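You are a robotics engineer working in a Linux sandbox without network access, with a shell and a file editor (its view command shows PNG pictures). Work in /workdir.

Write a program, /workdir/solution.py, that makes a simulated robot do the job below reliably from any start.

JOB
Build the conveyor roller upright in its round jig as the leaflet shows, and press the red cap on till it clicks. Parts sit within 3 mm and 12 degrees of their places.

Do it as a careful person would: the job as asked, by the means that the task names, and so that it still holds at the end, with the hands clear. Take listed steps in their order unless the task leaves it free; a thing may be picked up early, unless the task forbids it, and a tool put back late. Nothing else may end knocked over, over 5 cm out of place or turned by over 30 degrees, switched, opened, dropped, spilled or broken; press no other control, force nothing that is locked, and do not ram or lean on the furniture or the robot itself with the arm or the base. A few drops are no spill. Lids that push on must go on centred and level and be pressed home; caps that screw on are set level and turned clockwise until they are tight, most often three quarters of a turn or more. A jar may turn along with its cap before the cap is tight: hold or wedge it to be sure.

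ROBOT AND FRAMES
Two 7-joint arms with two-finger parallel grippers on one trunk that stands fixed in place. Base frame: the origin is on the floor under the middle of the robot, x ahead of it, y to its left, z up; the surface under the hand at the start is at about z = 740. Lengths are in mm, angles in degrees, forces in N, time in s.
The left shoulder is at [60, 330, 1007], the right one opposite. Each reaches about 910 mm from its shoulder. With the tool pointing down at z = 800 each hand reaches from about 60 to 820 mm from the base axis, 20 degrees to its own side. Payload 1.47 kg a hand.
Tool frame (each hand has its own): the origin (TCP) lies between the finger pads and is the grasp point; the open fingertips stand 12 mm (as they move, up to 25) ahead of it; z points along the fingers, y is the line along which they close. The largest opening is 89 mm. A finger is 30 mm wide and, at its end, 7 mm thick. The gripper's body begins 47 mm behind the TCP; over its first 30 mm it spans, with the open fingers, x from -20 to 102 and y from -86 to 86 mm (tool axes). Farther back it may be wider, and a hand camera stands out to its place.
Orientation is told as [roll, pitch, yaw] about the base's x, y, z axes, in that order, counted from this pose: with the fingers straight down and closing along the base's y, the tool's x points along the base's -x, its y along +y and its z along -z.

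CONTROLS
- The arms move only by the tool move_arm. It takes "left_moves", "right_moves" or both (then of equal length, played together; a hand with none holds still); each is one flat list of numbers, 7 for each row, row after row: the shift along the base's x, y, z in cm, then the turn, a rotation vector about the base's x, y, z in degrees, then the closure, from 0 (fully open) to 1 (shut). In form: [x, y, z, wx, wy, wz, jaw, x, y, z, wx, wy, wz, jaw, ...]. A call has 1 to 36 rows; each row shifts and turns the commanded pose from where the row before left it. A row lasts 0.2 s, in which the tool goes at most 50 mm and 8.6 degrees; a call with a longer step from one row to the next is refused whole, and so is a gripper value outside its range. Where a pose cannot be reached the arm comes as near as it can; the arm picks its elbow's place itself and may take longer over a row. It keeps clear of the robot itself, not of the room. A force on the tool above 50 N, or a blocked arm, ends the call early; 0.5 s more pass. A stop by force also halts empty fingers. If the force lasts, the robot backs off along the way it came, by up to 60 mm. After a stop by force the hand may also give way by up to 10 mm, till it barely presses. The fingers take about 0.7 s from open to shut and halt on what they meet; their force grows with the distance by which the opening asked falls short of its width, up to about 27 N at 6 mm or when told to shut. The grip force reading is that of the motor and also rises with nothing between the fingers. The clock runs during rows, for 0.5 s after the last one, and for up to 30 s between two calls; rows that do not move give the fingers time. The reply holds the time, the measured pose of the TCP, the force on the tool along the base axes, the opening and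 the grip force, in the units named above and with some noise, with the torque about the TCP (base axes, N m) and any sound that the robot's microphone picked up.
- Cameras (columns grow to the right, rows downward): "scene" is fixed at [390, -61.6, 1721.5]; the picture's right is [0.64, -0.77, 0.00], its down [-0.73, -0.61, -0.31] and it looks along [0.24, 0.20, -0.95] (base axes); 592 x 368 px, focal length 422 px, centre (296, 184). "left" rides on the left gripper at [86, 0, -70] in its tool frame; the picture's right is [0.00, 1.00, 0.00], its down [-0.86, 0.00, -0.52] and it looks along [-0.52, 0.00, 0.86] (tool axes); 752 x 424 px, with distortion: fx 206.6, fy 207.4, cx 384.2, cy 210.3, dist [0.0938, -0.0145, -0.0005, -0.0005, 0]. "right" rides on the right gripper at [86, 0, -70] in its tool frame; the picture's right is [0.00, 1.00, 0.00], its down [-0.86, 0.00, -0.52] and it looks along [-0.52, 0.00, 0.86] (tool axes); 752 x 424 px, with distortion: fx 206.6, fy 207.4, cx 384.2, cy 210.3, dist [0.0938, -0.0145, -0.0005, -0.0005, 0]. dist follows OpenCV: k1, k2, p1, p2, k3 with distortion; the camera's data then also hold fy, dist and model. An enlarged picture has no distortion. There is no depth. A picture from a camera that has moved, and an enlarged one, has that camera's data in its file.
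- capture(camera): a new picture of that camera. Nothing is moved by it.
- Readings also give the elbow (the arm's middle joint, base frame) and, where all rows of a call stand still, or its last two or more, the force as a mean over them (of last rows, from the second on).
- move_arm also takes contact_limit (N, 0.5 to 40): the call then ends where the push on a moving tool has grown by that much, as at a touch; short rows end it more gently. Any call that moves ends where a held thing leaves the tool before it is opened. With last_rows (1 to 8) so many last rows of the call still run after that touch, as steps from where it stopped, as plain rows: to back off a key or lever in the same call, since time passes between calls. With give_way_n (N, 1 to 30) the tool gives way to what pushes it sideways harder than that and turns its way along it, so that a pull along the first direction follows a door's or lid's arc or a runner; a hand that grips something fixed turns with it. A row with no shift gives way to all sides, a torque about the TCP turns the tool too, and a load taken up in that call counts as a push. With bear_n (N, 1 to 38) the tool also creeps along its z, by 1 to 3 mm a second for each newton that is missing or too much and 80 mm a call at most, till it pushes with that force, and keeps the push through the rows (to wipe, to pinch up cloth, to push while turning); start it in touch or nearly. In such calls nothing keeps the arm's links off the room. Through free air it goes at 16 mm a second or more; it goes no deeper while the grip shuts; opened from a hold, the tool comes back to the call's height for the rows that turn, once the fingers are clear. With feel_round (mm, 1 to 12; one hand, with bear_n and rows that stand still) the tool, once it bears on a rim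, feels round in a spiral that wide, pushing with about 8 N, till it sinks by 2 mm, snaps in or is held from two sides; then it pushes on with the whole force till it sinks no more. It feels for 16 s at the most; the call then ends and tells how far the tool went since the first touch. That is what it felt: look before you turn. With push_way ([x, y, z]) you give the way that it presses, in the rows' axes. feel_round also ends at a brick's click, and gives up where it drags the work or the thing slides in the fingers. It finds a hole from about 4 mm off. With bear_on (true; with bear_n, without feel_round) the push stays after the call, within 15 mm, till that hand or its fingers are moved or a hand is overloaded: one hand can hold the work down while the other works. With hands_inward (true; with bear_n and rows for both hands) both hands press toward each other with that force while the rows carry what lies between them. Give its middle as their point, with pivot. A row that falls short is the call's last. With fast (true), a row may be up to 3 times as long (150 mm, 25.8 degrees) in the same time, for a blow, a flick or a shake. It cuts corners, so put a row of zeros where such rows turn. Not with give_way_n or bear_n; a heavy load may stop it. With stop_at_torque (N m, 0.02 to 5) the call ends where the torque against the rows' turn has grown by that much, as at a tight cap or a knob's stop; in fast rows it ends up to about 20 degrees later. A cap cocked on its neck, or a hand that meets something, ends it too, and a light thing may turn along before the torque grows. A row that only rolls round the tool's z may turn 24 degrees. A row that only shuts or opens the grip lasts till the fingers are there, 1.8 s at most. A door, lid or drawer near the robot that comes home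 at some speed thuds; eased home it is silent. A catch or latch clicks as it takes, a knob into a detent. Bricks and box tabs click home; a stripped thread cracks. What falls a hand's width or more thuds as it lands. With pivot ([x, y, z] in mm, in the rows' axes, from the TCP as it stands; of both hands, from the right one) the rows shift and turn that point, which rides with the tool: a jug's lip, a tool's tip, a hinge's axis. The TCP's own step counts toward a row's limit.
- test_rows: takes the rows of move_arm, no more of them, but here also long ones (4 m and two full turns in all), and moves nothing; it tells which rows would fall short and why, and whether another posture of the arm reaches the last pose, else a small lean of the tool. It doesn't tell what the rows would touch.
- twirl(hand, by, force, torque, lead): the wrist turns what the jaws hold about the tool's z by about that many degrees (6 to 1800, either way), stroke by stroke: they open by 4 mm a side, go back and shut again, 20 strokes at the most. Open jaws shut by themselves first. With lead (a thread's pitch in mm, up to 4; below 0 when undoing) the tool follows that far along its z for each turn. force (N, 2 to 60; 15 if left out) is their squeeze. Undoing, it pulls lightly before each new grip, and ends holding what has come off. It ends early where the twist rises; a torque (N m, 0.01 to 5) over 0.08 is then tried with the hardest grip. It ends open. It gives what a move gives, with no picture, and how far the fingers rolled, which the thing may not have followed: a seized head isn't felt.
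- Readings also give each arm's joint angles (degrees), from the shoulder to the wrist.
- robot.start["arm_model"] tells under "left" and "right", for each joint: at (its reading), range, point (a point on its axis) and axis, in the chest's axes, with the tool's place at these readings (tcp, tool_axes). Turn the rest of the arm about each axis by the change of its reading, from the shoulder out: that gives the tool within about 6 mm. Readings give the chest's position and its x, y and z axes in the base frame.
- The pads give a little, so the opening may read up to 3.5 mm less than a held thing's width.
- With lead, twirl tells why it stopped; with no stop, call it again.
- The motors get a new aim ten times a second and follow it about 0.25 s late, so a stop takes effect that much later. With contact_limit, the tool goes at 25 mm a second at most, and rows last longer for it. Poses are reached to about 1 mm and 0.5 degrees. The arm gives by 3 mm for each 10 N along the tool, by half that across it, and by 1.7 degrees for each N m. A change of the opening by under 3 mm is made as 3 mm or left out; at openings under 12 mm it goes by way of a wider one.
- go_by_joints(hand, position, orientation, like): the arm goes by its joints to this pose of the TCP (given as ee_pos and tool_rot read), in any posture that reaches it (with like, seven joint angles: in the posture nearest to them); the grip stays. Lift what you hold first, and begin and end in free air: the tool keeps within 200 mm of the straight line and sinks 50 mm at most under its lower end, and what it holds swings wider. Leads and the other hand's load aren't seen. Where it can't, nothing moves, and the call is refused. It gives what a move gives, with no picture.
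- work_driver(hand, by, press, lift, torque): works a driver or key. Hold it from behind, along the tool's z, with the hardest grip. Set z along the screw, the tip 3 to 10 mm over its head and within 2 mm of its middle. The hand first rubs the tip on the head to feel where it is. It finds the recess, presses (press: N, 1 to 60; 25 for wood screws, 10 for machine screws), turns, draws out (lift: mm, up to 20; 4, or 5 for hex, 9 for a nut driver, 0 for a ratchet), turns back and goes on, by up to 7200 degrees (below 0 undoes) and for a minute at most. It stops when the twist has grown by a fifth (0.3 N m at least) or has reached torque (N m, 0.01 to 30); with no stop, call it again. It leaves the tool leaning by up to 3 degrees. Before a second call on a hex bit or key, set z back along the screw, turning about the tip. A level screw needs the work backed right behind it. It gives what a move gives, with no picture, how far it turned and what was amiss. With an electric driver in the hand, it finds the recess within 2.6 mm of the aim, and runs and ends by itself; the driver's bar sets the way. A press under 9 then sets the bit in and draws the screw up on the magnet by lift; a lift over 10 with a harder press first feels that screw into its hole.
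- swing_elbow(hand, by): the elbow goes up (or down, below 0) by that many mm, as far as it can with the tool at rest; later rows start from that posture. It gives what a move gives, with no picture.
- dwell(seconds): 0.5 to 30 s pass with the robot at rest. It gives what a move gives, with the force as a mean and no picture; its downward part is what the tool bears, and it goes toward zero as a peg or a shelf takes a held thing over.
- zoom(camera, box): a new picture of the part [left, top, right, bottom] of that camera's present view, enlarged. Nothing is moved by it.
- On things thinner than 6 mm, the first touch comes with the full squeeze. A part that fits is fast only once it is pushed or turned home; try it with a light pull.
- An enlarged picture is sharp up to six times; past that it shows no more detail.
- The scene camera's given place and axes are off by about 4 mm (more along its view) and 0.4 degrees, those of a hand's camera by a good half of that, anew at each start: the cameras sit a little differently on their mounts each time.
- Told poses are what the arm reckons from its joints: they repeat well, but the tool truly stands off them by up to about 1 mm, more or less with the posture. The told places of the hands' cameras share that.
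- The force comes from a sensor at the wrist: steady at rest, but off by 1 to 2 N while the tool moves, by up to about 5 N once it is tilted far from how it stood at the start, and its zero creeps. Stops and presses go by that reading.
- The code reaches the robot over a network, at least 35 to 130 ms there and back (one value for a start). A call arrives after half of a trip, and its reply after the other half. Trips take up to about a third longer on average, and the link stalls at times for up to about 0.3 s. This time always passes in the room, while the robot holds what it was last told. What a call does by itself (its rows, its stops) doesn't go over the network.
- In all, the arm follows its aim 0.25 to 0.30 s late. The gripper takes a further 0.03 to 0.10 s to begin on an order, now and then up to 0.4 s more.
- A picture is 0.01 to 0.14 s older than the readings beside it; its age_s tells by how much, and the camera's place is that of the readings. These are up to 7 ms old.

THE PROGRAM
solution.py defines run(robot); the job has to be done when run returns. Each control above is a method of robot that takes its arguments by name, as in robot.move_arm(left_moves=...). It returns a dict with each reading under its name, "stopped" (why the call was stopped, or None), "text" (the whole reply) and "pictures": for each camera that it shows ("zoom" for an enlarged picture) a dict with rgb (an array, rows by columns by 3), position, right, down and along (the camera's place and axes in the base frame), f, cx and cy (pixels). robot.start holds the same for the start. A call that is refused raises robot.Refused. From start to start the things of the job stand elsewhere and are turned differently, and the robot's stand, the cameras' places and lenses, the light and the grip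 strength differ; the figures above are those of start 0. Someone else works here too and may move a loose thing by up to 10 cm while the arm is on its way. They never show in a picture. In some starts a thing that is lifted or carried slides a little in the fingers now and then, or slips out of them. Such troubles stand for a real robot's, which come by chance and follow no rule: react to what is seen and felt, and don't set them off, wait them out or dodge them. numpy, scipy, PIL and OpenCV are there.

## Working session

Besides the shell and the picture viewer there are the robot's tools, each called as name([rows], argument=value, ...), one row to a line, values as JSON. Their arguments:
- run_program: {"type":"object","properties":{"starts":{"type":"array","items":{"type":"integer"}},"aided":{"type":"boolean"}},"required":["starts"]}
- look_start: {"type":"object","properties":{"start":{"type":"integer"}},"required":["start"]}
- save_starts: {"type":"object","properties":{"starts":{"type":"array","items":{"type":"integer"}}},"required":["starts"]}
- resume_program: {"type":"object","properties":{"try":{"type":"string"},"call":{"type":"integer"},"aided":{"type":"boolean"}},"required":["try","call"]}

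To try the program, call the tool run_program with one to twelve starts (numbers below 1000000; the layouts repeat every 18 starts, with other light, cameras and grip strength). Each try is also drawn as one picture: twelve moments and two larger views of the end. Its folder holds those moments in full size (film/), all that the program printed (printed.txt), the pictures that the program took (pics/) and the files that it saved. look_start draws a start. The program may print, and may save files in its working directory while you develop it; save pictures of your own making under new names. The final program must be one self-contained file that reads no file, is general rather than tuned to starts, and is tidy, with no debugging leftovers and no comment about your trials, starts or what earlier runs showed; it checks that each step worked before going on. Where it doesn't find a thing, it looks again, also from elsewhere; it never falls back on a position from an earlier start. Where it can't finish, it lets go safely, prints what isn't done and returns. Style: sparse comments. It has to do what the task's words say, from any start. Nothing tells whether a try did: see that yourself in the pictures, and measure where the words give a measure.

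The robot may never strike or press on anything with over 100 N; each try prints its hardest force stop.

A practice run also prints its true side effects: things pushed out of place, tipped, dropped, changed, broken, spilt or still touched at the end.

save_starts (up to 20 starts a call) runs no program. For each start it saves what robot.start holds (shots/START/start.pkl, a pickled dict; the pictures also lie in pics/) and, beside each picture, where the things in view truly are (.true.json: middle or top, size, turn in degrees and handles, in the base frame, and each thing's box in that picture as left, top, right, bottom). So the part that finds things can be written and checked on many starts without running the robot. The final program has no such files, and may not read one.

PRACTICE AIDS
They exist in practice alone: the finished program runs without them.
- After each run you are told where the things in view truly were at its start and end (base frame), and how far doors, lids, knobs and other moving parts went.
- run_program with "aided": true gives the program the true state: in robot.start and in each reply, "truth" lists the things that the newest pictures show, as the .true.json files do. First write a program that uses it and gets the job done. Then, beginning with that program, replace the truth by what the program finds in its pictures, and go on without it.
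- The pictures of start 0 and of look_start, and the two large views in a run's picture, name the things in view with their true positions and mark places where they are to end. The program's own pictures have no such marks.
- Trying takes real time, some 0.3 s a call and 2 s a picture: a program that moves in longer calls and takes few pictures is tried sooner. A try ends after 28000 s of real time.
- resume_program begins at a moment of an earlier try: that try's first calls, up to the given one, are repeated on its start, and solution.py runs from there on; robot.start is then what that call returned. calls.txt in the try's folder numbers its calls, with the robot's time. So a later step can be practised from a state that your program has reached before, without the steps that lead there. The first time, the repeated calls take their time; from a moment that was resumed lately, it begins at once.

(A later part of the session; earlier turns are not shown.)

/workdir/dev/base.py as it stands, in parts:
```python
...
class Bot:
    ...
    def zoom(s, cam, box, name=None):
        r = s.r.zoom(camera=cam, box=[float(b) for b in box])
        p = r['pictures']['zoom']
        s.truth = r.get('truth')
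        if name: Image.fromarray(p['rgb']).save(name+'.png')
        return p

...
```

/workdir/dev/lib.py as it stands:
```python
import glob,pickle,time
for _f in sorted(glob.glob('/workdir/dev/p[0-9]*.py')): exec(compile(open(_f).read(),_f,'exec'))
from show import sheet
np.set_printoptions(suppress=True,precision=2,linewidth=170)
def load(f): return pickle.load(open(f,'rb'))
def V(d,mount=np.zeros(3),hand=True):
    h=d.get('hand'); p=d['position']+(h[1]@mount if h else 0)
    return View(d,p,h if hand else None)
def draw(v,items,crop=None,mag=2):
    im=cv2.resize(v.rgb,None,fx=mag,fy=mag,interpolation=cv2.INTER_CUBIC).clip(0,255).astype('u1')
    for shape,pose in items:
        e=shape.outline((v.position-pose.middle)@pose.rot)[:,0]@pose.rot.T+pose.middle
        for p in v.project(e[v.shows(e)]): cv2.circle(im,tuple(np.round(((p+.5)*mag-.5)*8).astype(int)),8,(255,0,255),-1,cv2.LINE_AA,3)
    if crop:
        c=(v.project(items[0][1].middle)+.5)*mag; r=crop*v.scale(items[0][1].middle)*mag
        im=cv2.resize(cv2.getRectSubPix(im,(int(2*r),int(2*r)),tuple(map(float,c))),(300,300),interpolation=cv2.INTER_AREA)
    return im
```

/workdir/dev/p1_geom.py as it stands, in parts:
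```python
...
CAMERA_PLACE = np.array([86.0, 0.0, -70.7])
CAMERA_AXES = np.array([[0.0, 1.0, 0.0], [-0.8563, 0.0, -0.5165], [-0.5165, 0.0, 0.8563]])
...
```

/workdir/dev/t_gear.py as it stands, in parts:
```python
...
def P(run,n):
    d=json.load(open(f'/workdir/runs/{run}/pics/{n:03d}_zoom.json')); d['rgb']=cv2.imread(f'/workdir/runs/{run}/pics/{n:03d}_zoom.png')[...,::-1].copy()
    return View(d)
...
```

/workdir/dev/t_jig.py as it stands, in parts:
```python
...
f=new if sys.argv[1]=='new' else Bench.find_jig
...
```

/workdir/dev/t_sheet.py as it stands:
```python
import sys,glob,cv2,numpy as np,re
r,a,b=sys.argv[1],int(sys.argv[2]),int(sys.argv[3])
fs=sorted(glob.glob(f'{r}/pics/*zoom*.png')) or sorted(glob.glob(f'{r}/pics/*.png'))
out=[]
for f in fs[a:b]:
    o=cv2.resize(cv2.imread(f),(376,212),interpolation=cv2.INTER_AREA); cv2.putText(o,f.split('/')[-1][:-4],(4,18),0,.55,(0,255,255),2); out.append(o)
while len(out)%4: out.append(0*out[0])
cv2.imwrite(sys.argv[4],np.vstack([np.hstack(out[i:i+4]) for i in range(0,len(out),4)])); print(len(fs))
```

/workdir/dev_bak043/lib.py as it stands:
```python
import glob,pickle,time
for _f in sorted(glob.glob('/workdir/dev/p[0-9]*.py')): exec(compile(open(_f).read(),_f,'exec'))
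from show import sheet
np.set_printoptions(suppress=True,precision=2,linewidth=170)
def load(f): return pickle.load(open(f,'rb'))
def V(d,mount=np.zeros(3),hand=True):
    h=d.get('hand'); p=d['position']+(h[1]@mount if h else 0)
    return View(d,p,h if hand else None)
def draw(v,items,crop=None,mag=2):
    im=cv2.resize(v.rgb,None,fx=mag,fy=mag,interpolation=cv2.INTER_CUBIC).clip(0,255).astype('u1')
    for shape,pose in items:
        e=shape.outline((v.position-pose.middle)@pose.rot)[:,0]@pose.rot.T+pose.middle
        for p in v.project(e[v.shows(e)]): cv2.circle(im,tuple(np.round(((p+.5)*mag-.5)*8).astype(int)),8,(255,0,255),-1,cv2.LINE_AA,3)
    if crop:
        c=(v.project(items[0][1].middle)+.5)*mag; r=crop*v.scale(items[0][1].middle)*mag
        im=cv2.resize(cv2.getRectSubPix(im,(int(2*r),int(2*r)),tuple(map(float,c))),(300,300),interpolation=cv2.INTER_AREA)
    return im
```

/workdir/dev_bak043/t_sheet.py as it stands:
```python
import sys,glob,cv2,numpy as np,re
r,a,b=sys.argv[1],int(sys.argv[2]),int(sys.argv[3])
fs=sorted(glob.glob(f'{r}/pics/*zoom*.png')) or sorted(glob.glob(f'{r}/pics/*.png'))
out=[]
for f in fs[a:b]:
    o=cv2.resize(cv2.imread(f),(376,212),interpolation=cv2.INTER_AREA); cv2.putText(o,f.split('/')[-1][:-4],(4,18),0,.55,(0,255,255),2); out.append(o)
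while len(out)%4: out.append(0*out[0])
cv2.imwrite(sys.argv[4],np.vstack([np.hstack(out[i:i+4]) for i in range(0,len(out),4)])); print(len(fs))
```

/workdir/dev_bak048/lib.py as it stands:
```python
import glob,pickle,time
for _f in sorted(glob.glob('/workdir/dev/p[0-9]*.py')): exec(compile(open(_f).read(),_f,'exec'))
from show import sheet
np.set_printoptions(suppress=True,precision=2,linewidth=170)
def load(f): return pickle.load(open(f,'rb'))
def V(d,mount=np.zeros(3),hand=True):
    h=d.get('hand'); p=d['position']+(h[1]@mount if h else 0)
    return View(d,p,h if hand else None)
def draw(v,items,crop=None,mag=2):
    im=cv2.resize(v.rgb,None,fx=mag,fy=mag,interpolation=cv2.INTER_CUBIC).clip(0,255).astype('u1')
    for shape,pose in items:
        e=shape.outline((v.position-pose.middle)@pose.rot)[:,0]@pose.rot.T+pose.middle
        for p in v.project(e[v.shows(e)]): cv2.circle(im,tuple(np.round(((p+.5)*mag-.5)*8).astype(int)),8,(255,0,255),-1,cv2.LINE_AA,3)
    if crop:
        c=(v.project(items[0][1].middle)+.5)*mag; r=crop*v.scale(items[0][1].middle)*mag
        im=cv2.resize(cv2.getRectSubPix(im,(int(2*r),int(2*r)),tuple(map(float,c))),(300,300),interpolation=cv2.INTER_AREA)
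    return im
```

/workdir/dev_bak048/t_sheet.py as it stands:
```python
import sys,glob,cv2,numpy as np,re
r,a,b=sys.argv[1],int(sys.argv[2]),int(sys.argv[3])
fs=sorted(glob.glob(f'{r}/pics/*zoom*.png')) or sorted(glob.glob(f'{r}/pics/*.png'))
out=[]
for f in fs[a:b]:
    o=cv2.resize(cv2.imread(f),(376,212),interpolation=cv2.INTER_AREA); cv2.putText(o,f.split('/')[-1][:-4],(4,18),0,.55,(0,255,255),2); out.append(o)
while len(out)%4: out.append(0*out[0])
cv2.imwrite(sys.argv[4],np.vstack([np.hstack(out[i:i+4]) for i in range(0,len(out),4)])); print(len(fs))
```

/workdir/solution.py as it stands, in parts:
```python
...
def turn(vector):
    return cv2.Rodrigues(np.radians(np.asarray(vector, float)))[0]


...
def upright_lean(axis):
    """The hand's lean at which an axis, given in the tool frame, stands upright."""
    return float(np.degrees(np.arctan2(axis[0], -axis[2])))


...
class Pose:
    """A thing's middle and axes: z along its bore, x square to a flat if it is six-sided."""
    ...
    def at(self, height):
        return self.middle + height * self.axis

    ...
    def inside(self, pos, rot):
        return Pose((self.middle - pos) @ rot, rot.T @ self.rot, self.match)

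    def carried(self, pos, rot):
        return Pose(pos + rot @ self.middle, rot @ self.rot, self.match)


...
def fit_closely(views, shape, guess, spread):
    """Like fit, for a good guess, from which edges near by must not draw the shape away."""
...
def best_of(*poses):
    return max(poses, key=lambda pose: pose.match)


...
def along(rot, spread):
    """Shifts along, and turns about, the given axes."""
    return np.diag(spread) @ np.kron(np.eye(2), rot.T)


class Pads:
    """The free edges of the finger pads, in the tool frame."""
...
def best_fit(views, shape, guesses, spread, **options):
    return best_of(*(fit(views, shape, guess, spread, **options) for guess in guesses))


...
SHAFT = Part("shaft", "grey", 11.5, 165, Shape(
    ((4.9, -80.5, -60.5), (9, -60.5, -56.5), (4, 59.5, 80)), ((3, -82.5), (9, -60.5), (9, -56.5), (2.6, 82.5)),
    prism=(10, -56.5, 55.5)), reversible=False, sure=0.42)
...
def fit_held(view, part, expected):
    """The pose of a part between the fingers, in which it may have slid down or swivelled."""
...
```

run_program(starts=[1031,1032,1033,1034,1035,1036,1037,1038,1039,1040,1041,1042])

```text
start 1031: the program ran to its end; ended at 649 s after 373 calls; force stops 0; side effects: none; picture: runs/049_start1031/film.png
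truly, at the start (base frame, mm): round roller jig middle [650.0, 49.0, 766.0], turned 96.0 degrees; six-sided roller shaft middle [550.0, -11.0, 767.0], turned -95.0 degrees; black conveyor wheel middle [487.0, 180.0, 753.0], turned 52.0 degrees; long white spacer middle [512.0, -106.0, 764.0], turned -169.0 degrees; black conveyor wheel middle [614.0, 185.0, 753.0], turned -13.0 degrees; short blue spacer middle [714.0, -145.0, 757.0], turned 63.0 degrees; black conveyor wheel middle [621.0, 276.0, 753.0], turned 139.0 degrees; orange drive gear middle [607.0, -299.0, 754.0], turned 164.0 degrees; yellow bearing bush middle [746.0, -43.0, 753.0], turned -58.0 degrees; red retaining cap middle [549.0, -216.0, 753.0], turned 50.0 degrees; roller kit board middle [625.0, -10.0, 754.0], turned -90.0 degrees
truly, at the end (base frame, mm): round roller jig middle [650.0, 49.0, 766.0], turned 96.0 degrees; six-sided roller shaft middle [650.0, 49.0, 847.0], turned -1.0 degrees; black conveyor wheel middle [650.0, 49.0, 848.0], turned 58.0 degrees; long white spacer middle [650.0, 49.0, 823.0], turned -149.0 degrees; black conveyor wheel middle [650.0, 49.0, 798.0], turned 0.0 degrees; short blue spacer middle [650.0, 50.0, 866.0], turned 72.0 degrees; black conveyor wheel middle [650.0, 49.0, 884.0], turned 120.0 degrees; orange drive gear middle [650.0, 49.0, 899.0], turned -175.0 degrees; yellow bearing bush middle [651.0, 49.0, 914.0], turned -58.0 degrees; red retaining cap middle [650.0, 49.0, 929.0], turned 61.0 degrees; plate cassette middle [90.0, 610.0, 979.0], turned -90.0 degrees

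start 1032: the program ran to its end; ended at 620 s after 357 calls; force stops 0; side effects: none; picture: runs/049_start1032/film.png
truly, at the start (base frame, mm): round roller jig middle [664.0, 53.0, 766.0], turned -66.0 degrees; six-sided roller shaft middle [550.0, -11.0, 767.0], turned -100.0 degrees; black conveyor wheel middle [673.0, 177.0, 753.0], turned -7.0 degrees; long white spacer middle [718.0, -93.0, 764.0], turned 88.0 degrees; black conveyor wheel middle [550.0, 259.0, 753.0], turned 7.0 degrees; short blue spacer middle [639.0, -179.0, 757.0], turned 113.0 degrees; black conveyor wheel middle [493.0, -44.0, 753.0], turned -140.0 degrees; orange drive gear middle [478.0, -228.0, 754.0], turned 116.0 degrees; yellow bearing bush middle [495.0, -168.0, 753.0], turned 83.0 degrees; red retaining cap middle [577.0, -223.0, 753.0], turned 162.0 degrees; roller kit board middle [625.0, -10.0, 754.0], turned -90.0 degrees
truly, at the end (base frame, mm): round roller jig middle [664.0, 53.0, 766.0], turned -66.0 degrees; six-sided roller shaft middle [664.0, 53.0, 847.0], turned -7.0 degrees; black conveyor wheel middle [664.0, 53.0, 798.0], turned -8.0 degrees; long white spacer middle [665.0, 53.0, 823.0], turned 99.0 degrees; black conveyor wheel middle [665.0, 53.0, 884.0], turned -9.0 degrees; short blue spacer middle [665.0, 53.0, 866.0], turned 123.0 degrees; black conveyor wheel middle [665.0, 53.0, 848.0], turned -128.0 degrees; orange drive gear middle [665.0, 53.0, 899.0], turned 115.0 degrees; yellow bearing bush middle [665.0, 53.0, 914.0], turned 92.0 degrees; red retaining cap middle [664.0, 53.0, 929.0], turned 171.0 degrees

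start 1033: the program ran to its end; ended at 715 s after 409 calls; force stops 0; side effects: none; picture: runs/049_start1033/film.png
truly, at the start (base frame, mm): round roller jig middle [678.0, -71.0, 766.0], turned 178.0 degrees; six-sided roller shaft middle [600.0, -10.0, 767.0], turned -87.0 degrees; black conveyor wheel middle [626.0, 310.0, 753.0], turned -121.0 degrees; long white spacer middle [794.0, -201.0, 764.0], turned -176.0 degrees; black conveyor wheel middle [732.0, 109.0, 753.0], turned -54.0 degrees; short blue spacer middle [790.0, -79.0, 757.0], turned 140.0 degrees; black conveyor wheel middle [559.0, 229.0, 753.0], turned 25.0 degrees; orange drive gear middle [778.0, -260.0, 754.0], turned 156.0 degrees; yellow bearing bush middle [559.0, -76.0, 753.0], turned -57.0 degrees; red retaining cap middle [754.0, -94.0, 753.0], turned 179.0 degrees; plate cassette middle [140.0, 610.0, 979.0], turned -90.0 degrees
truly, at the end (base frame, mm): round roller jig middle [678.0, -71.0, 766.0], turned 178.0 degrees; six-sided roller shaft middle [678.0, -71.0, 847.0], turned -10.0 degrees; black conveyor wheel middle [678.0, -71.0, 884.0], turned -129.0 degrees; long white spacer middle [678.0, -71.0, 823.0], turned 127.0 degrees; black conveyor wheel middle [678.0, -71.0, 798.0], turned -70.0 degrees; short blue spacer middle [678.0, -71.0, 866.0], turned 66.0 degrees; black conveyor wheel middle [678.0, -71.0, 848.0], turned -10.0 degrees; orange drive gear middle [678.0, -71.0, 899.0], turned 170.0 degrees; yellow bearing bush middle [679.0, -71.0, 914.0], turned -60.0 degrees; red retaining cap middle [678.0, -71.0, 929.0], turned 90.0 degrees
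Setback: the left hand was stopped: stopped in row 5 (left hand): the held thing left the tool; the commanded pose is now the measured one.

start 1034: the program ran to its end; ended at 707 s after 409 calls; force stops 0; side effects: none; picture: runs/049_start1034/film.png
truly, at the start (base frame, mm): round roller jig middle [794.0, -88.0, 766.0], turned 85.0 degrees; six-sided roller shaft middle [600.0, -11.0, 767.0], turned -135.0 degrees; black conveyor wheel middle [592.0, 216.0, 753.0], turned -113.0 degrees; long white spacer middle [741.0, -270.0, 764.0], turned 9.0 degrees; black conveyor wheel middle [678.0, 108.0, 753.0], turned 77.0 degrees; short blue spacer middle [542.0, 61.0, 757.0], turned 145.0 degrees; black conveyor wheel middle [680.0, 270.0, 753.0], turned -23.0 degrees; orange drive gear middle [516.0, -172.0, 751.0], turned -63.0 degrees; yellow bearing bush middle [606.0, -138.0, 753.0], turned 42.0 degrees; red retaining cap middle [705.0, -211.0, 753.0], turned -64.0 degrees; roller kit board middle [675.0, -10.0, 754.0], turned -90.0 degrees
truly, at the end (base frame, mm): round roller jig middle [794.0, -88.0, 766.0], turned 85.0 degrees; six-sided roller shaft middle [794.0, -88.0, 847.0], turned 0.0 degrees; black conveyor wheel middle [794.0, -88.0, 848.0], turned -179.0 degrees; long white spacer middle [795.0, -88.0, 823.0], turned 16.0 degrees; black conveyor wheel middle [794.0, -88.0, 798.0], turned 60.0 degrees; short blue spacer middle [794.0, -89.0, 866.0], turned 124.0 degrees; black conveyor wheel middle [794.0, -88.0, 884.0], turned -57.0 degrees; orange drive gear middle [794.0, -88.0, 899.0], turned -54.0 degrees; yellow bearing bush middle [795.0, -88.0, 914.0], turned 42.0 degrees; red retaining cap middle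 [794.0, -88.0, 929.0], turned -53.0 degrees

start 1035: the program ran to its end; ended at 1011 s after 575 calls; force stops 0; side effects: none; picture: runs/049_start1035/film.png
truly, at the start (base frame, mm): round roller jig middle [679.0, 332.0, 766.0], turned -165.0 degrees; six-sided roller shaft middle [600.0, 40.0, 767.0], turned -87.0 degrees; black conveyor wheel middle [658.0, 212.0, 753.0], turned 28.0 degrees; long white spacer middle [662.0, 138.0, 764.0], turned 103.0 degrees; black conveyor wheel middle [510.0, -32.0, 749.0], turned 1.0 degrees; short blue spacer middle [505.0, -202.0, 749.0], turned -88.0 degrees; black conveyor wheel middle [580.0, 292.0, 753.0], turned 83.0 degrees; orange drive gear middle [718.0, 13.0, 754.0], turned 59.0 degrees; yellow bearing bush middle [728.0, 101.0, 753.0], turned 11.0 degrees; red retaining cap middle [817.0, -64.0, 753.0], turned -147.0 degrees; blue resist-coated plate middle [162.0, 660.0, 1052.0], turned -90.0 degrees; roller kit board middle [675.0, 40.0, 754.0], turned -90.0 degrees; plate cassette middle [140.0, 660.0, 979.0], turned -90.0 degrees
truly, at the end (base frame, mm): round roller jig middle [680.0, 332.0, 766.0], turned -166.0 degrees; six-sided roller shaft middle [680.0, 332.0, 847.0], turned 46.0 degrees; black conveyor wheel middle [680.0, 332.0, 848.0], turned 47.0 degrees; long white spacer middle [680.0, 332.0, 823.0], turned 125.0 degrees; black conveyor wheel middle [680.0, 332.0, 884.0], turned -14.0 degrees; short blue spacer middle [680.0, 332.0, 866.0], turned 38.0 degrees; black conveyor wheel middle [680.0, 332.0, 798.0], turned 111.0 degrees; orange drive gear middle [680.0, 332.0, 899.0], turned 110.0 degrees; yellow bearing bush middle [680.0, 332.0, 914.0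], turned 31.0 degrees; red retaining cap middle [680.0, 332.0, 929.0], turned -85.0 degrees; blue resist-coated plate middle [222.0, 660.0, 1052.0], turned -90.0 degrees; blue resist-coated plate middle [192.0, 660.0, 1052.0], turned -90.0 degrees; blue resist-coated plate middle [162.0, 660.0, 1052.0], turned -90.0 degrees; plate cassette middle [140.0, 660.0, 979.0], turned -90.0 degrees
Setback: the shaft does not go into the jig.

start 1036: the program ran to its end; ended at 754 s after 421 calls; force stops 0; side effects: none; picture: runs/049_start1036/film.png
truly, at the start (base frame, mm): round roller jig middle [575.0, 197.0, 766.0], turned -14.0 degrees; six-sided roller shaft middle [600.0, -11.0, 767.0], turned -53.0 degrees; black conveyor wheel middle [542.0, 85.0, 753.0], turned -55.0 degrees; long white spacer middle [572.0, -138.0, 764.0], turned 59.0 degrees; black conveyor wheel middle [700.0, 68.0, 753.0], turned 169.0 degrees; short blue spacer middle [615.0, -230.0, 757.0], turned 146.0 degrees; black conveyor wheel middle [538.0, -4.0, 753.0], turned 104.0 degrees; orange drive gear middle [520.0, -196.0, 753.0], turned 148.0 degrees; yellow bearing bush middle [684.0, -303.0, 753.0], turned 126.0 degrees; red retaining cap middle [842.0, -85.0, 748.0], turned 96.0 degrees; roller kit board middle [675.0, -10.0, 754.0], turned -90.0 degrees
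truly, at the end (base frame, mm): round roller jig middle [575.0, 197.0, 766.0], turned -14.0 degrees; six-sided roller shaft middle [575.0, 197.0, 847.0], turned 12.0 degrees; black conveyor wheel middle [576.0, 197.0, 798.0], turned -46.0 degrees; long white spacer middle [576.0, 197.0, 823.0], turned 140.0 degrees; black conveyor wheel middle [576.0, 197.0, 848.0], turned -108.0 degrees; short blue spacer middle [575.0, 197.0, 866.0], turned -125.0 degrees; black conveyor wheel middle [575.0, 197.0, 884.0], turned 130.0 degrees; orange drive gear middle [575.0, 196.0, 899.0], turned 133.0 degrees; yellow bearing bush middle [575.0, 197.0, 914.0], turned -124.0 degrees; red retaining cap middle [575.0, 197.0, 929.0], turned 138.0 degrees; plate cassette middle [140.0, 610.0, 979.0], turned -90.0 degrees

start 1037: the program ran to its end; ended at 620 s after 371 calls; force stops 0; side effects: none; picture: runs/049_start1037/film.png
truly, at the start (base frame, mm): round roller jig middle [706.0, -92.0, 766.0], turned 31.0 degrees; six-sided roller shaft middle [600.0, -11.0, 767.0], turned -102.0 degrees; black conveyor wheel middle [649.0, 156.0, 753.0], turned -16.0 degrees; long white spacer middle [591.0, -240.0, 764.0], turned -157.0 degrees; black conveyor wheel middle [685.0, 303.0, 753.0], turned 78.0 degrees; short blue spacer middle [820.0, -33.0, 757.0], turned 94.0 degrees; black conveyor wheel middle [730.0, 74.0, 753.0], turned -49.0 degrees; orange drive gear middle [762.0, -284.0, 754.0], turned 147.0 degrees; yellow bearing bush middle [550.0, -288.0, 753.0], turned -164.0 degrees; red retaining cap middle [634.0, -202.0, 753.0], turned 105.0 degrees; roller kit board middle [675.0, -10.0, 754.0], turned -90.0 degrees
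truly, at the end (base frame, mm): round roller jig middle [706.0, -92.0, 766.0], turned 31.0 degrees; six-sided roller shaft middle [706.0, -92.0, 847.0], turned -10.0 degrees; black conveyor wheel middle [706.0, -92.0, 848.0], turned -67.0 degrees; long white spacer middle [706.0, -92.0, 823.0], turned -146.0 degrees; black conveyor wheel middle [706.0, -92.0, 884.0], turned 47.0 degrees; short blue spacer middle [706.0, -92.0, 866.0], turned 101.0 degrees; black conveyor wheel middle [706.0, -92.0, 798.0], turned -70.0 degrees; orange drive gear middle [706.0, -92.0, 899.0], turned 170.0 degrees; yellow bearing bush middle [707.0, -92.0, 914.0], turned -154.0 degrees; red retaining cap middle [706.0, -92.0, 929.0], turned 105.0 degrees

start 1038: the program ran to its end; ended at 825 s after 491 calls; force stops 0; side effects: none; picture: runs/049_start1038/film.png
truly, at the start (base frame, mm): round roller jig middle [676.0, -54.0, 766.0], turned -90.0 degrees; six-sided roller shaft middle [600.0, 40.0, 767.0], turned -80.0 degrees; black conveyor wheel middle [593.0, 238.0, 753.0], turned 93.0 degrees; long white spacer middle [537.0, 119.0, 764.0], turned -14.0 degrees; black conveyor wheel middle [522.0, 197.0, 752.0], turned -97.0 degrees; short blue spacer middle [713.0, -264.0, 757.0], turned 25.0 degrees; black conveyor wheel middle [519.0, 55.0, 752.0], turned 149.0 degrees; orange drive gear middle [521.0, -113.0, 753.0], turned 161.0 degrees; yellow bearing bush middle [666.0, 126.0, 753.0], turned -59.0 degrees; red retaining cap middle [727.0, -179.0, 753.0], turned -73.0 degrees; roller kit board middle [675.0, 40.0, 754.0], turned -90.0 degrees
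truly, at the end (base frame, mm): round roller jig middle [676.0, -54.0, 766.0], turned -90.0 degrees; six-sided roller shaft middle [676.0, -54.0, 847.0], turned -11.0 degrees; black conveyor wheel middle [676.0, -54.0, 884.0], turned 109.0 degrees; long white spacer middle [677.0, -54.0, 823.0], turned -15.0 degrees; black conveyor wheel middle [676.0, -54.0, 848.0], turned -70.0 degrees; short blue spacer middle [677.0, -54.0, 866.0], turned 44.0 degrees; black conveyor wheel middle [676.0, -54.0, 798.0], turned 110.0 degrees; orange drive gear middle [677.0, -54.0, 899.0], turned 169.0 degrees; yellow bearing bush middle [677.0, -54.0, 914.0], turned -70.0 degrees; red retaining cap middle [676.0, -54.0, 929.0], turned -53.0 degrees; plate cassette middle [140.0, 660.0, 979.0], turned -90.0 degrees
Setback: the right hand was stopped: stopped in row 7 (right hand): the held thing left the tool; the commanded pose is now the measured one.

start 1039: the program ran to its end; ended at 635 s after 382 calls; force stops 0; side effects: none; picture: runs/049_start1039/film.png
truly, at the start (base frame, mm): round roller jig middle [671.0, 37.0, 766.0], turned -84.0 degrees; six-sided roller shaft middle [600.0, -11.0, 767.0], turned -84.0 degrees; black conveyor wheel middle [814.0, -127.0, 753.0], turned -109.0 degrees; long white spacer middle [756.0, -101.0, 764.0], turned -71.0 degrees; black conveyor wheel middle [529.0, 42.0, 753.0], turned -31.0 degrees; short blue spacer middle [685.0, -96.0, 757.0], turned 88.0 degrees; black conveyor wheel middle [720.0, 296.0, 753.0], turned 102.0 degrees; orange drive gear middle [608.0, -276.0, 754.0], turned 135.0 degrees; yellow bearing bush middle [649.0, -160.0, 753.0], turned 127.0 degrees; red retaining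 cap middle [696.0, -174.0, 753.0], turned -11.0 degrees; roller kit board middle [675.0, -10.0, 754.0], turned -90.0 degrees
truly, at the end (base frame, mm): round roller jig middle [671.0, 37.0, 766.0], turned -84.0 degrees; six-sided roller shaft middle [671.0, 37.0, 847.0], turned -1.0 degrees; black conveyor wheel middle [672.0, 37.0, 848.0], turned -120.0 degrees; long white spacer middle [672.0, 37.0, 823.0], turned -61.0 degrees; black conveyor wheel middle [671.0, 37.0, 798.0], turned -1.0 degrees; short blue spacer middle [671.0, 37.0, 866.0], turned 98.0 degrees; black conveyor wheel middle [672.0, 37.0, 884.0], turned 60.0 degrees; orange drive gear middle [672.0, 37.0, 899.0], turned 179.0 degrees; yellow bearing bush middle [672.0, 37.0, 914.0], turned 138.0 degrees; red retaining cap middle [671.0, 37.0, 929.0], turned 0.0 degrees; plate cassette middle [140.0, 610.0, 979.0], turned -90.0 degrees

start 1040: the program ran to its end; ended at 669 s after 387 calls; force stops 0; side effects: none; picture: runs/049_start1040/film.png
truly, at the start (base frame, mm): round roller jig middle [734.0, -76.0, 766.0], turned -91.0 degrees; six-sided roller shaft middle [550.0, -11.0, 767.0], turned -131.0 degrees; black conveyor wheel middle [576.0, 121.0, 753.0], turned 83.0 degrees; long white spacer middle [576.0, -303.0, 764.0], turned 153.0 degrees; black conveyor wheel middle [480.0, 116.0, 753.0], turned -102.0 degrees; short blue spacer middle [654.0, 188.0, 757.0], turned 81.0 degrees; black conveyor wheel middle [603.0, 306.0, 753.0], turned 176.0 degrees; orange drive gear middle [607.0, -3.0, 754.0], turned -18.0 degrees; yellow bearing bush middle [499.0, -249.0, 753.0], turned -145.0 degrees; red retaining cap middle [518.0, -95.0, 753.0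], turned -73.0 degrees; roller kit board middle [625.0, -10.0, 754.0], turned -90.0 degrees
truly, at the end (base frame, mm): round roller jig middle [734.0, -76.0, 766.0], turned -91.0 degrees; six-sided roller shaft middle [734.0, -76.0, 847.0], turned -3.0 degrees; black conveyor wheel middle [734.0, -76.0, 798.0], turned 57.0 degrees; long white spacer middle [734.0, -76.0, 823.0], turned 162.0 degrees; black conveyor wheel middle [734.0, -76.0, 848.0], turned -124.0 degrees; short blue spacer middle [734.0, -76.0, 866.0], turned 70.0 degrees; black conveyor wheel middle [734.0, -76.0, 884.0], turned 116.0 degrees; orange drive gear middle [734.0, -76.0, 899.0], turned -2.0 degrees; yellow bearing bush middle [734.0, -76.0, 914.0], turned -178.0 degrees; red retaining cap middle [734.0, -76.0, 929.0], turned -83.0 degrees

start 1041: the program ran to its end; ended at 907 s after 521 calls; force stops 0; side effects: none; picture: runs/049_start1041/film.png
truly, at the start (base frame, mm): round roller jig middle [655.0, 289.0, 766.0], turned 71.0 degrees; six-sided roller shaft middle [550.0, -11.0, 767.0], turned -95.0 degrees; black conveyor wheel middle [491.0, -99.0, 753.0], turned -176.0 degrees; long white spacer middle [484.0, -253.0, 764.0], turned 130.0 degrees; black conveyor wheel middle [663.0, 42.0, 753.0], turned -173.0 degrees; short blue spacer middle [684.0, -70.0, 757.0], turned -128.0 degrees; black conveyor wheel middle [552.0, 175.0, 753.0], turned 90.0 degrees; orange drive gear middle [548.0, -313.0, 754.0], turned -112.0 degrees; yellow bearing bush middle [520.0, -172.0, 753.0], turned 144.0 degrees; red retaining cap middle [607.0, -303.0, 753.0], turned 52.0 degrees; roller kit board middle [625.0, -10.0, 754.0], turned -90.0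 degrees
truly, at the end (base frame, mm): round roller jig middle [655.0, 289.0, 766.0], turned 71.0 degrees; six-sided roller shaft middle [655.0, 289.0, 847.0], turned 20.0 degrees; black conveyor wheel middle [656.0, 289.0, 884.0], turned -157.0 degrees; long white spacer middle [656.0, 289.0, 823.0], turned -140.0 degrees; black conveyor wheel middle [656.0, 289.0, 848.0], turned -160.0 degrees; short blue spacer middle [655.0, 288.0, 866.0], turned -112.0 degrees; black conveyor wheel middle [655.0, 289.0, 798.0], turned 84.0 degrees; orange drive gear middle [655.0, 289.0, 899.0], turned -102.0 degrees; yellow bearing bush middle [655.0, 288.0, 914.0], turned -116.0 degrees; red retaining cap middle [655.0, 289.0, 929.0], turned 129.0 degrees; blue resist-coated plate middle [172.0, 610.0, 1052.0], turned -90.0 degrees; blue resist-coated plate middle [112.0, 610.0, 1052.0], turned -90.0 degrees; plate cassette middle [90.0, 610.0, 979.0], turned -90.0 degrees
Setback: the left hand was stopped: stopped in row 8 (left hand): the held thing left the tool; the commanded pose is now the measured one.
Setback: the shaft's tip is not where it was.
Setback: the left hand was stopped: stopped in row 16 (left hand): the held thing left the tool; the commanded pose is now the measured one.
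Setback: the right hand was stopped: stopped in row 14 (right hand): the held thing left the tool; the commanded pose is now the measured one.

start 1042: the program ran to its end; ended at 641 s after 385 calls; force stops 0; side effects: none; picture: runs/049_start1042/film.png
truly, at the start (base frame, mm): round roller jig middle [598.0, -167.0, 766.0], turned -125.0 degrees; six-sided roller shaft middle [550.0, 39.0, 767.0], turned -61.0 degrees; black conveyor wheel middle [487.0, 128.0, 753.0], turned -141.0 degrees; long white spacer middle [747.0, -215.0, 764.0], turned 136.0 degrees; black conveyor wheel middle [520.0, 278.0, 753.0], turned 112.0 degrees; short blue spacer middle [514.0, -69.0, 757.0], turned 129.0 degrees; black conveyor wheel middle [611.0, 363.0, 753.0], turned -17.0 degrees; orange drive gear middle [498.0, 46.0, 754.0], turned 121.0 degrees; yellow bearing bush middle [562.0, -267.0, 753.0], turned -89.0 degrees; red retaining cap middle [672.0, -35.0, 753.0], turned -13.0 degrees; roller kit board middle [625.0, 40.0, 754.0], turned -90.0 degrees
truly, at the end (base frame, mm): round roller jig middle [598.0, -167.0, 766.0], turned -125.0 degrees; six-sided roller shaft middle [598.0, -167.0, 847.0], turned -68.0 degrees; black conveyor wheel middle [598.0, -167.0, 798.0], turned 174.0 degrees; long white spacer middle [599.0, -167.0, 823.0], turned 89.0 degrees; black conveyor wheel middle [598.0, -167.0, 848.0], turned 53.0 degrees; short blue spacer middle [598.0, -167.0, 866.0], turned 122.0 degrees; black conveyor wheel middle [598.0, -167.0, 884.0], turned -127.0 degrees; orange drive gear middle [598.0, -167.0, 899.0], turned 111.0 degrees; yellow bearing bush middle [599.0, -167.0, 914.0], turned -79.0 degrees;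 red retaining cap middle [598.0, -167.0, 929.0], turned -23.0 degrees; blue resist-coated plate middle [172.0, 660.0, 1052.0], turned -90.0 degrees; blue resist-coated plate middle [142.0, 660.0, 1052.0], turned -90.0 degrees; blue resist-coated plate middle [112.0, 660.0, 1052.0], turned -90.0 degrees
```

```bash
cd /workdir && cp solution.py dev/verified_049.py; python dev/t_sheet.py runs/049_start1035 6 54 /tmp/s.png; sed -n 40,260p runs/049_start1035/calls.txt | awk '{printf "%s:%s%s ", $1,$2,substr($4,1,1)}'
```

```text
105
40:52.6g 41:55.1g 42:56.4m 43:56.5z 44:74.3m 45:75.2m 46:76.5g 47:77.8m 48:77.9z 49:86.5g 50:87.3m 51:89.2m 52:89.3z 53:97.4m 54:98.7m 55:101.6m 56:103.4m 57:104.7m 58:106.2m 59:108.3m 60:108.4z 61:111.1m 62:112.3m 63:116.1g 64:118.0m 65:118.1z 66:118.4z 67:121.2m 68:121.3z 69:122.7m 70:128.9m 71:130.7m 72:132.6m 73:134.5m 74:134.6z 75:137.0m 76:138.3m 77:139.6m 78:139.7z 79:141.1m 80:142.3m 81:145.3m 82:147.2m 83:149.1m 84:151.0m 85:152.9m 86:153.0z 87:155.0m 88:156.3m 89:156.4z 90:157.8m 91:159.1m 92:162.2m 93:164.1m 94:165.9m 95:167.8m 96:168.1z 97:170.4m 98:171.7m 99:171.8z 100:173.4m 101:174.7m 102:177.8m 103:179.7m 104:181.6m 105:181.7z 106:183.9m 107:185.2m 108:185.3z 109:186.8m 110:188.0m 111:191.1m 112:193.0m 113:194.9m 114:195.0z 115:197.3m 116:198.6m 117:198.7z 118:200.1m 119:201.4m 120:202.7m 121:203.9m 122:205.2m 123:208.5m 124:210.4m 125:212.2m 126:214.1m 127:214.2z 128:216.6m 129:217.8m 130:217.9z 131:219.4m 132:220.7m 133:224.0m 134:225.8m 135:227.7m 136:229.6m 137:229.7z 138:232.1m 139:233.3m 140:233.4z 141:234.9m 142:237.9m 143:239.7m 144:241.6m 145:241.7z 146:244.2m 147:245.5m 148:245.6z 149:247.1m 150:248.3m 151:251.7m 152:253.6m 153:255.4m 154:255.6z 155:258.0m 156:259.2m 157:259.4z 158:260.8m 159:264.0m 160:265.9m 161:267.7m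 162:269.6m 163:269.7z 164:272.0m 165:273.3m 166:273.4z 167:274.8m 168:280.8m 169:282.7m 170:282.8z 171:286.7m 172:288.4m 173:289.5m 174:291.1g 175:292.6g 176:294.1g 177:295.5g 178:297.6m 179:300.1m 180:303.1m 181:304.4m 182:305.9m 183:307.4m 184:310.5g 185:313.2m 186:313.3z 187:315.6g 188:318.0g 189:319.3m 190:319.4z 191:335.9g 192:338.5g 193:339.8m 194:339.9z 195:343.4g 196:344.6m 197:344.8z 198:348.1g 199:349.4m 200:349.5z 201:357.8g 202:358.7m 203:360.5m 204:360.6z 205:369.6m 206:370.9m 207:373.7m 208:376.6m 209:377.5m 210:378.8m 211:380.2m 212:382.3m 213:382.4z 214:388.9m 215:389.0z 216:389.3z 217:392.4m 218:393.7m 219:393.8z 220:395.2m 221:396.5m 222:397.8m 223:399.0m 224:405.3m 225:407.1m 226:407.3z 227:410.1m 228:411.6m 229:413.0m 230:414.1m 231:417.8g 232:419.5m 233:419.6z 234:421.3m 235:422.1m 236:424.7g 237:426.0m 238:426.1z 239:431.4g 240:432.2m 241:434.7m 242:434.8z 243:436.3m 244:437.5m 245:440.4m 246:443.5m 247:444.4m 248:445.6m 249:447.1m 250:449.2m 251:449.3z 252:452.7m 253:452.8z 254:453.8z 255:455.7m 256:455.8z 257:458.0m 258:459.3m 259:460.5m 260:461.8m 
```

View /tmp/s.png

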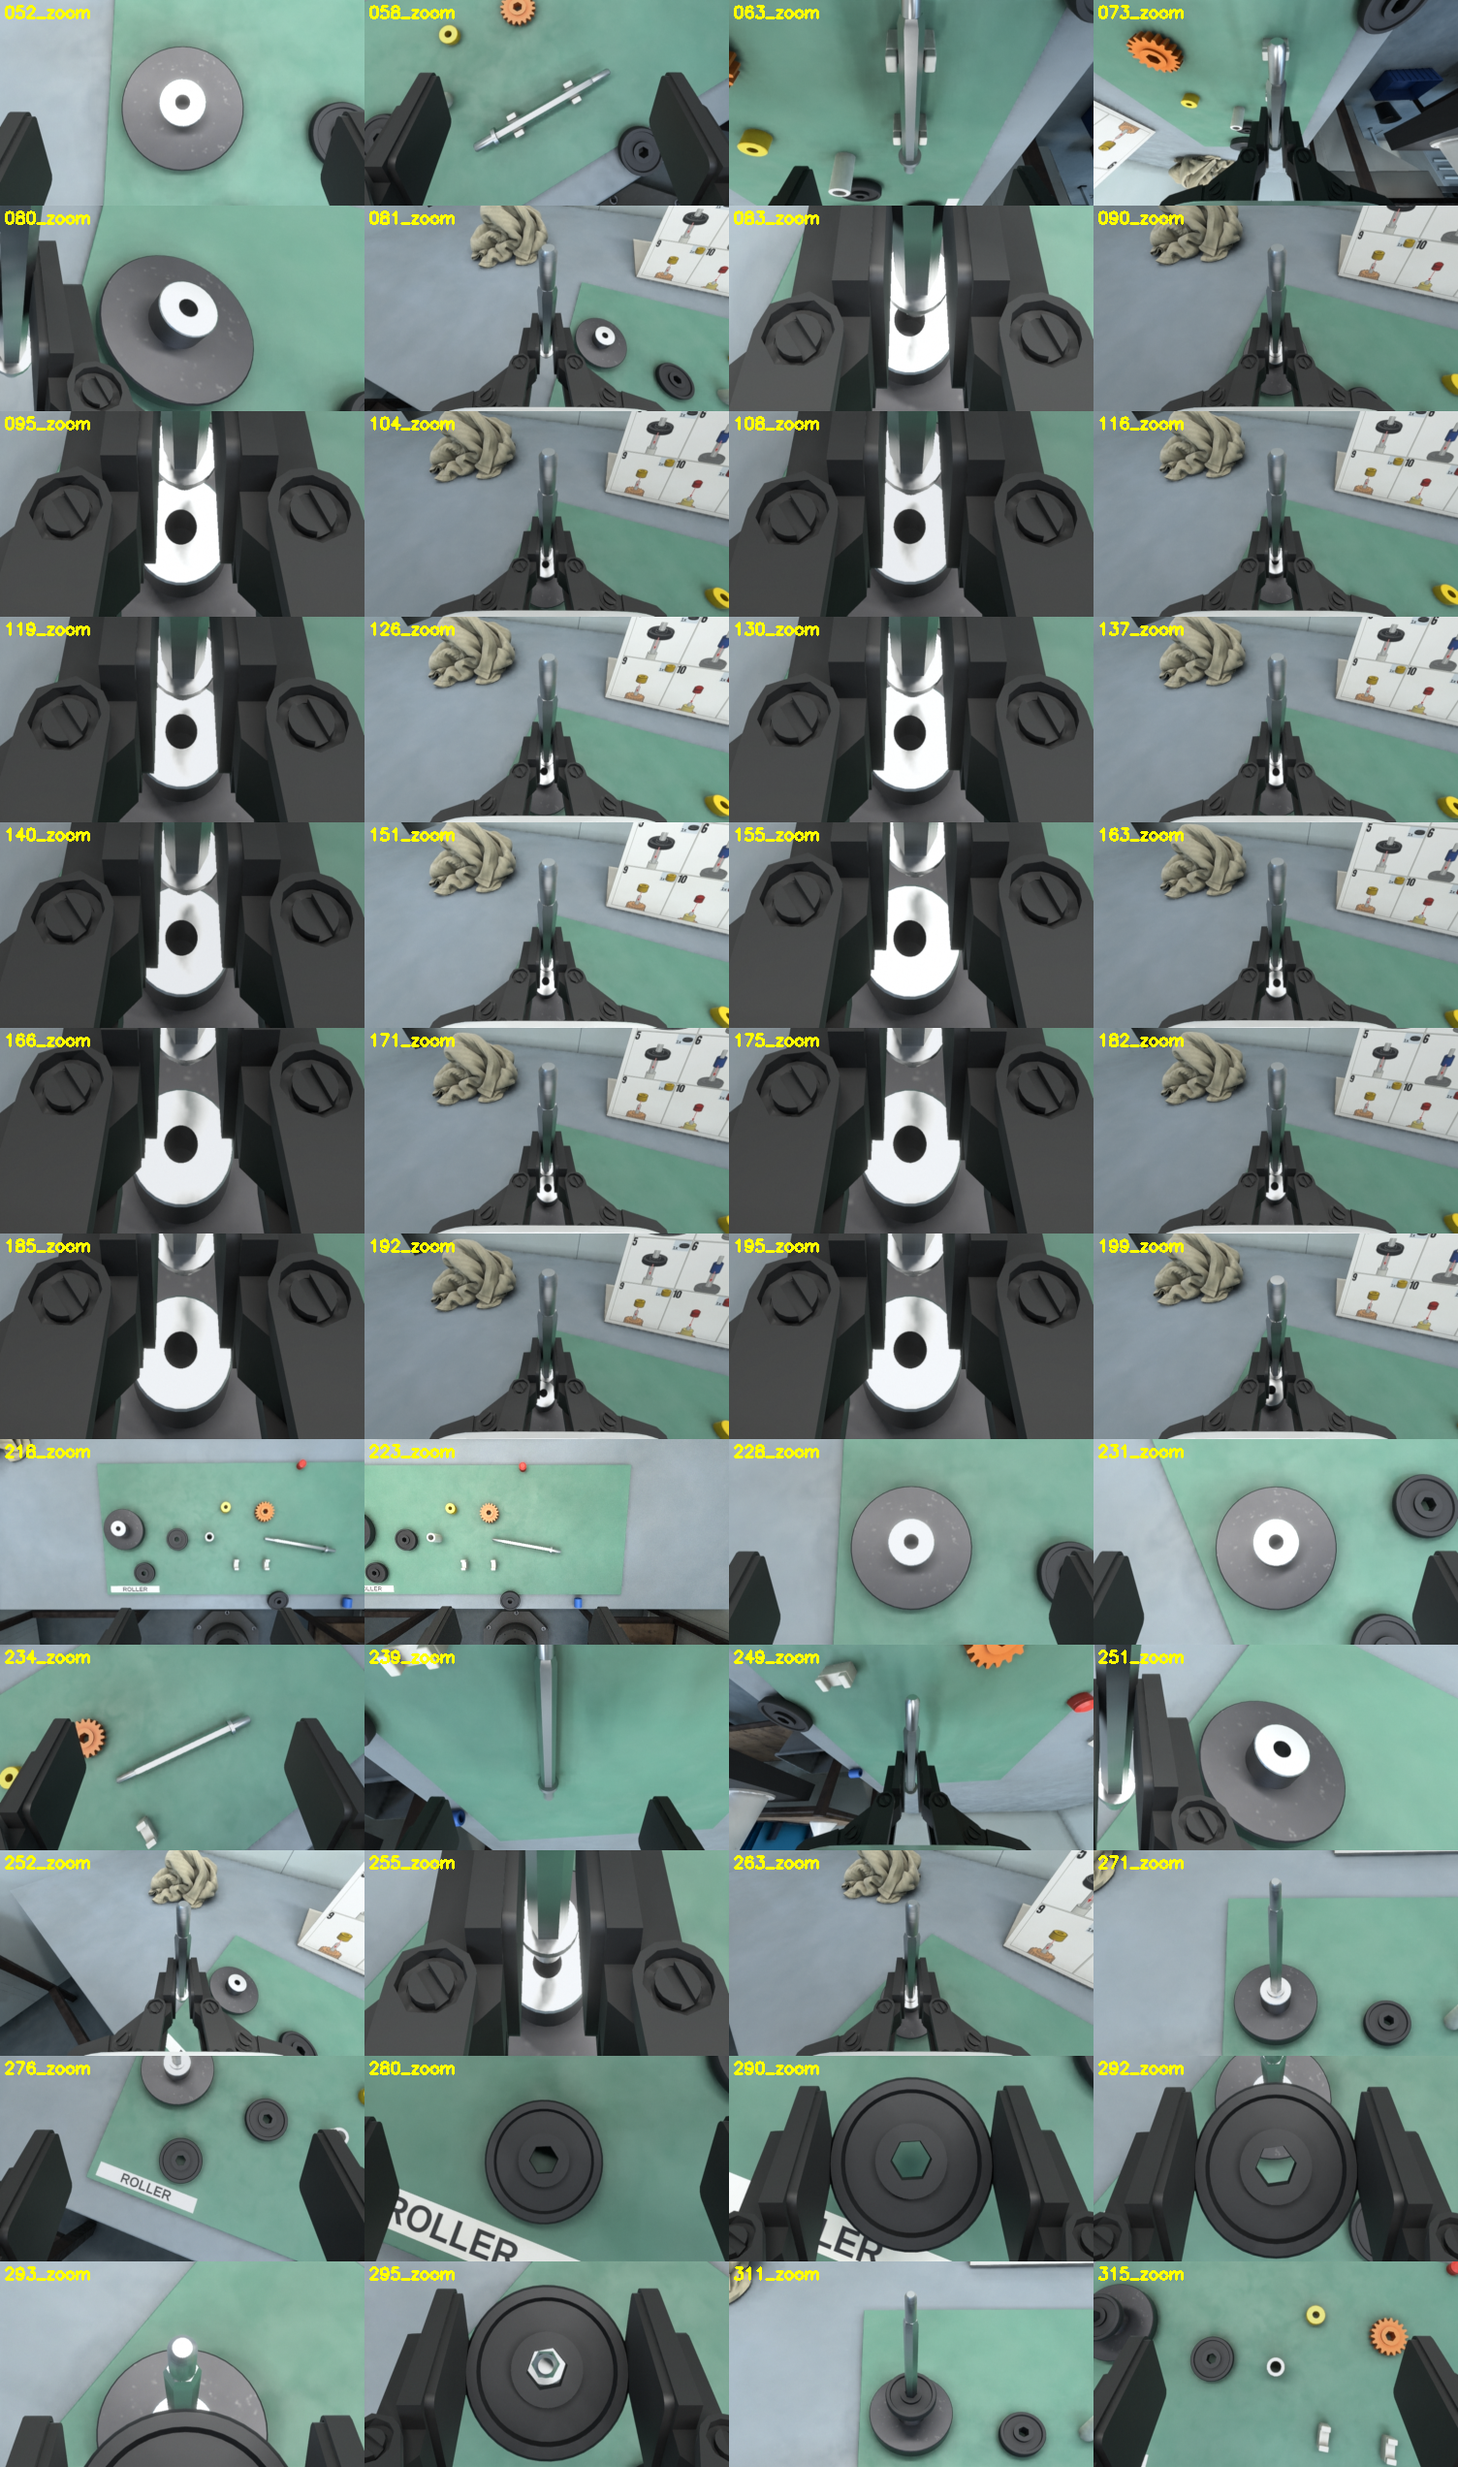

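```bash
cd /workdir/dev && cat > t_sh35.py <<'E'
from lib import *
from t_gear import P
run='049_start1035'
def H(n,mount,w=10.2):
    v=P(run,n); rot=v.axes.T@CAMERA_AXES; pos=v.position-rot@CAMERA_PLACE
    v.position=v.position+rot@mount; v.hand=(pos,rot,w); return v
v=H(20,np.zeros(3),89) if False else None
import json
print(sorted(f[-12:-9] for f in glob.glob(f'../runs/{run}/pics/*zoom.png'))[:8])
print(open(f'../runs/{run}/pics/081_zoom.json').read())
E
python t_sh35.py; grep -n "look_in_hand\|sight_hole\|calibrate\|stand_shaft" ../runs/048_start1013/log.txt | head -10; grep -n "def fit_held" -A22 p4_parts.py | head -5
```

```text
['011', '012', '018', '028', '037', '047', '052', '058']
{"position": [566.0, 395.7, 1009.1], "right": [0.3408, -0.9402, -0.0033], "down": [-0.7571, -0.2724, -0.5939], "along": [0.5574, 0.2049, -0.8045], "f": 280.7, "cx": 370.6, "cy": 186.1, "age_s": 0.046}
2:  20.4   19  calibrate ->  [[-2.7, -1.0, 3.6], [0.0, 0.0, 0.0]]
4:  29.7   27  calibrate ->  [[-2.7, -1.0, 3.6], [-0.5, -1.3, 2.2]]
29: 103.7  113    look_in_hand -> view9 held [1.9, 0.2, 19.2] lean 67.9 roll -0.0 m 0.52 w 11.6
31: 103.7  113   stand_shaft Reach(left [633.0, 50.0, 854.0] az 0 lean 68 cost 3)
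33: 110.1  122    look_in_hand -> view11 held [1.9, 0.3, 19.1] lean 67.9 roll 0.0 m 0.48 w 11.6
34: 113.1  125    sight_hole -> [1.2, -1.8, 0.0] 
35: 125.6  144    look_in_hand -> view13 held [1.7, 0.4, 19.2] lean 67.9 roll 0.0 m 0.45 w 11.6
50: 164.3  186    look_in_hand -> view17 held [-10.2, -0.0, 18.6] lean 47.2 roll 0.0 m 0.69 w 49.7
53: 172.5  195    look_in_hand -> view18 held [-10.2, -0.0, 18.6] lean 47.2 roll 0.0 m 0.68 w 49.7
55: 178.5  204    look_in_hand -> view20 held [-10.2, -0.0, 18.6] lean 47.2 roll 0.0 m 0.65 w 49.7
255:def fit_held(view, part, expected):
256-    """The pose of a part between the fingers, in which it may have slid down or swivelled."""
257-    _, rot, opening = view.hand
258-    if part is SHAFT:
259-        across = unit(np.cross(rot[:, 1], expected.axis))
```

```bash
cd /workdir && cmp solution.py dev/verified_049.py && echo "solution.py = tested file" && cd dev && cat > t_sh35.py <<'E'
from lib import *
from t_gear import P
run='049_start1035'
def H(n,mount,w):
    v=P(run,n); rot=v.axes.T@CAMERA_AXES; pos=v.position-rot@CAMERA_PLACE
    v.position=v.position+rot@mount; v.hand=(pos,rot,w); return v
def mount_of(n):
    v=H(n,np.zeros(3),88.8); (pos,rot,o),v.hand=v.hand,None
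    g=[Pose(pos+d*v.axes[2]+l*v.axes[1],rot) for d in(-7,0,7) for l in(-5,0,5)]
    p=best_fit([v],Pads(o),g,[2,2,2,0,0,0],blurs=(1,.5,.2),trust=.001); return -p.inside(pos,rot).middle,p.match
m,q=mount_of(18); print('mount',m,q)
def desc(h): return f"mid {h.middle} lean {upright_lean(h.axis):.1f} foot {h.at(-82.5)} m {h.match:.2f}"
held=Pose(np.array([1.9,0.2,19.2]),turn([0,180-67.9,0]),0.0)
ims=[]
for n in (73,81,90,104,116,126,137,151,163,171,182,192):
    v=H(n,m,11.6); pos,rot,_=v.hand
    exp=held.carried(pos,rot)
    pose=fit_held(v,SHAFT,exp); held=pose.inside(pos,rot)
    wide=best_of(*(fit_closely([v],SHAFT.shape,Pose(pos+turn(a*rot[:,1])@(pose.at(s)-pos),turn(a*rot[:,1])@pose.rot),along(rot,[1.5,.2,1.5,0,1.5,0])) for a in range(-15,16,5) for s in(-8,0,8)))
    print(n,desc(held),'| wide',desc(wide.inside(pos,rot)),flush=True)
E
OMP_NUM_THREADS=1 timeout 500 python t_sh35.py
```

```text
solution.py = tested file
mount [ 2.19 -2.15  1.38] 0.8365382697102608
73 mid [ 0.09 -0.13 18.8 ] lean 67.9 foot [-76.35  -0.13  49.84] m 0.53 | wide mid [ 0.16 -0.15 18.69] lean 67.8 foot [-76.23  -0.15  49.87] m 0.54
81 mid [-0.12 -0.35 18.27] lean 68.4 foot [-76.84  -0.34  48.64] m 0.49 | wide mid [-0.23 -0.35 18.31] lean 68.5 foot [-77.02  -0.34  48.5 ] m 0.49
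90 mid [-2.   -0.36 15.55] lean 71.7 foot [-80.32  -0.33  41.53] m 0.49 | wide mid [-2.17 -0.36 15.39] lean 72.0 foot [-80.63  -0.33  40.94] m 0.50
104 mid [-2.3  -0.31 16.07] lean 71.6 foot [-80.62  -0.29  42.06] m 0.46 | wide mid [-2.14 -0.33 15.96] lean 71.4 foot [-80.36  -0.31  42.24] m 0.46
116 mid [-2.19 -0.36 15.56] lean 71.6 foot [-80.52  -0.34  41.55] m 0.44 | wide mid [-4.13 -0.32 13.31] lean 75.5 foot [-84.02  -0.3   34.02] m 0.46
126 mid [-2.56 -0.36 15.1 ] lean 72.4 foot [-81.26  -0.33  40.01] m 0.43 | wide mid [-2.64 -0.36 14.89] lean 72.6 foot [-81.42  -0.33  39.55] m 0.44
137 mid [-3.   -0.36 14.71] lean 73.2 foot [-82.04  -0.32  38.55] m 0.44 | wide mid [-2.99 -0.37 14.69] lean 73.2 foot [-82.02  -0.33  38.56] m 0.44
151 mid [-3.97 -0.35 13.65] lean 75.2 foot [-83.78  -0.3   34.73] m 0.43 | wide mid [-4.07 -0.34 13.58] lean 75.4 foot [-83.96  -0.29  34.38] m 0.43
163 mid [-4.62 -0.33 12.13] lean 76.8 foot [-85.01  -0.28  30.94] m 0.40 | wide mid [ 0.31 -0.29 17.66] lean 67.7 foot [-76.07  -0.24  49.01] m 0.47
171 mid [-4.61 -0.35 12.08] lean 76.8 foot [-85.02  -0.3   30.88] m 0.41 | wide mid [ 0.35 -0.31 17.48] lean 67.7 foot [-76.08  -0.27  48.76] m 0.47
182 mid [-4.49 -0.32 13.61] lean 76.1 foot [-84.66  -0.27  33.37] m 0.43 | wide mid [ 0.25 -0.29 17.77] lean 67.8 foot [-76.17  -0.24  49.03] m 0.47
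192 mid [-4.36 -0.36 13.02] lean 76.2 foot [-84.52  -0.31  32.78] m 0.39 | wide mid [ 0.3  -0.31 17.62] lean 67.8 foot [-76.14  -0.27  48.82] m 0.47
```

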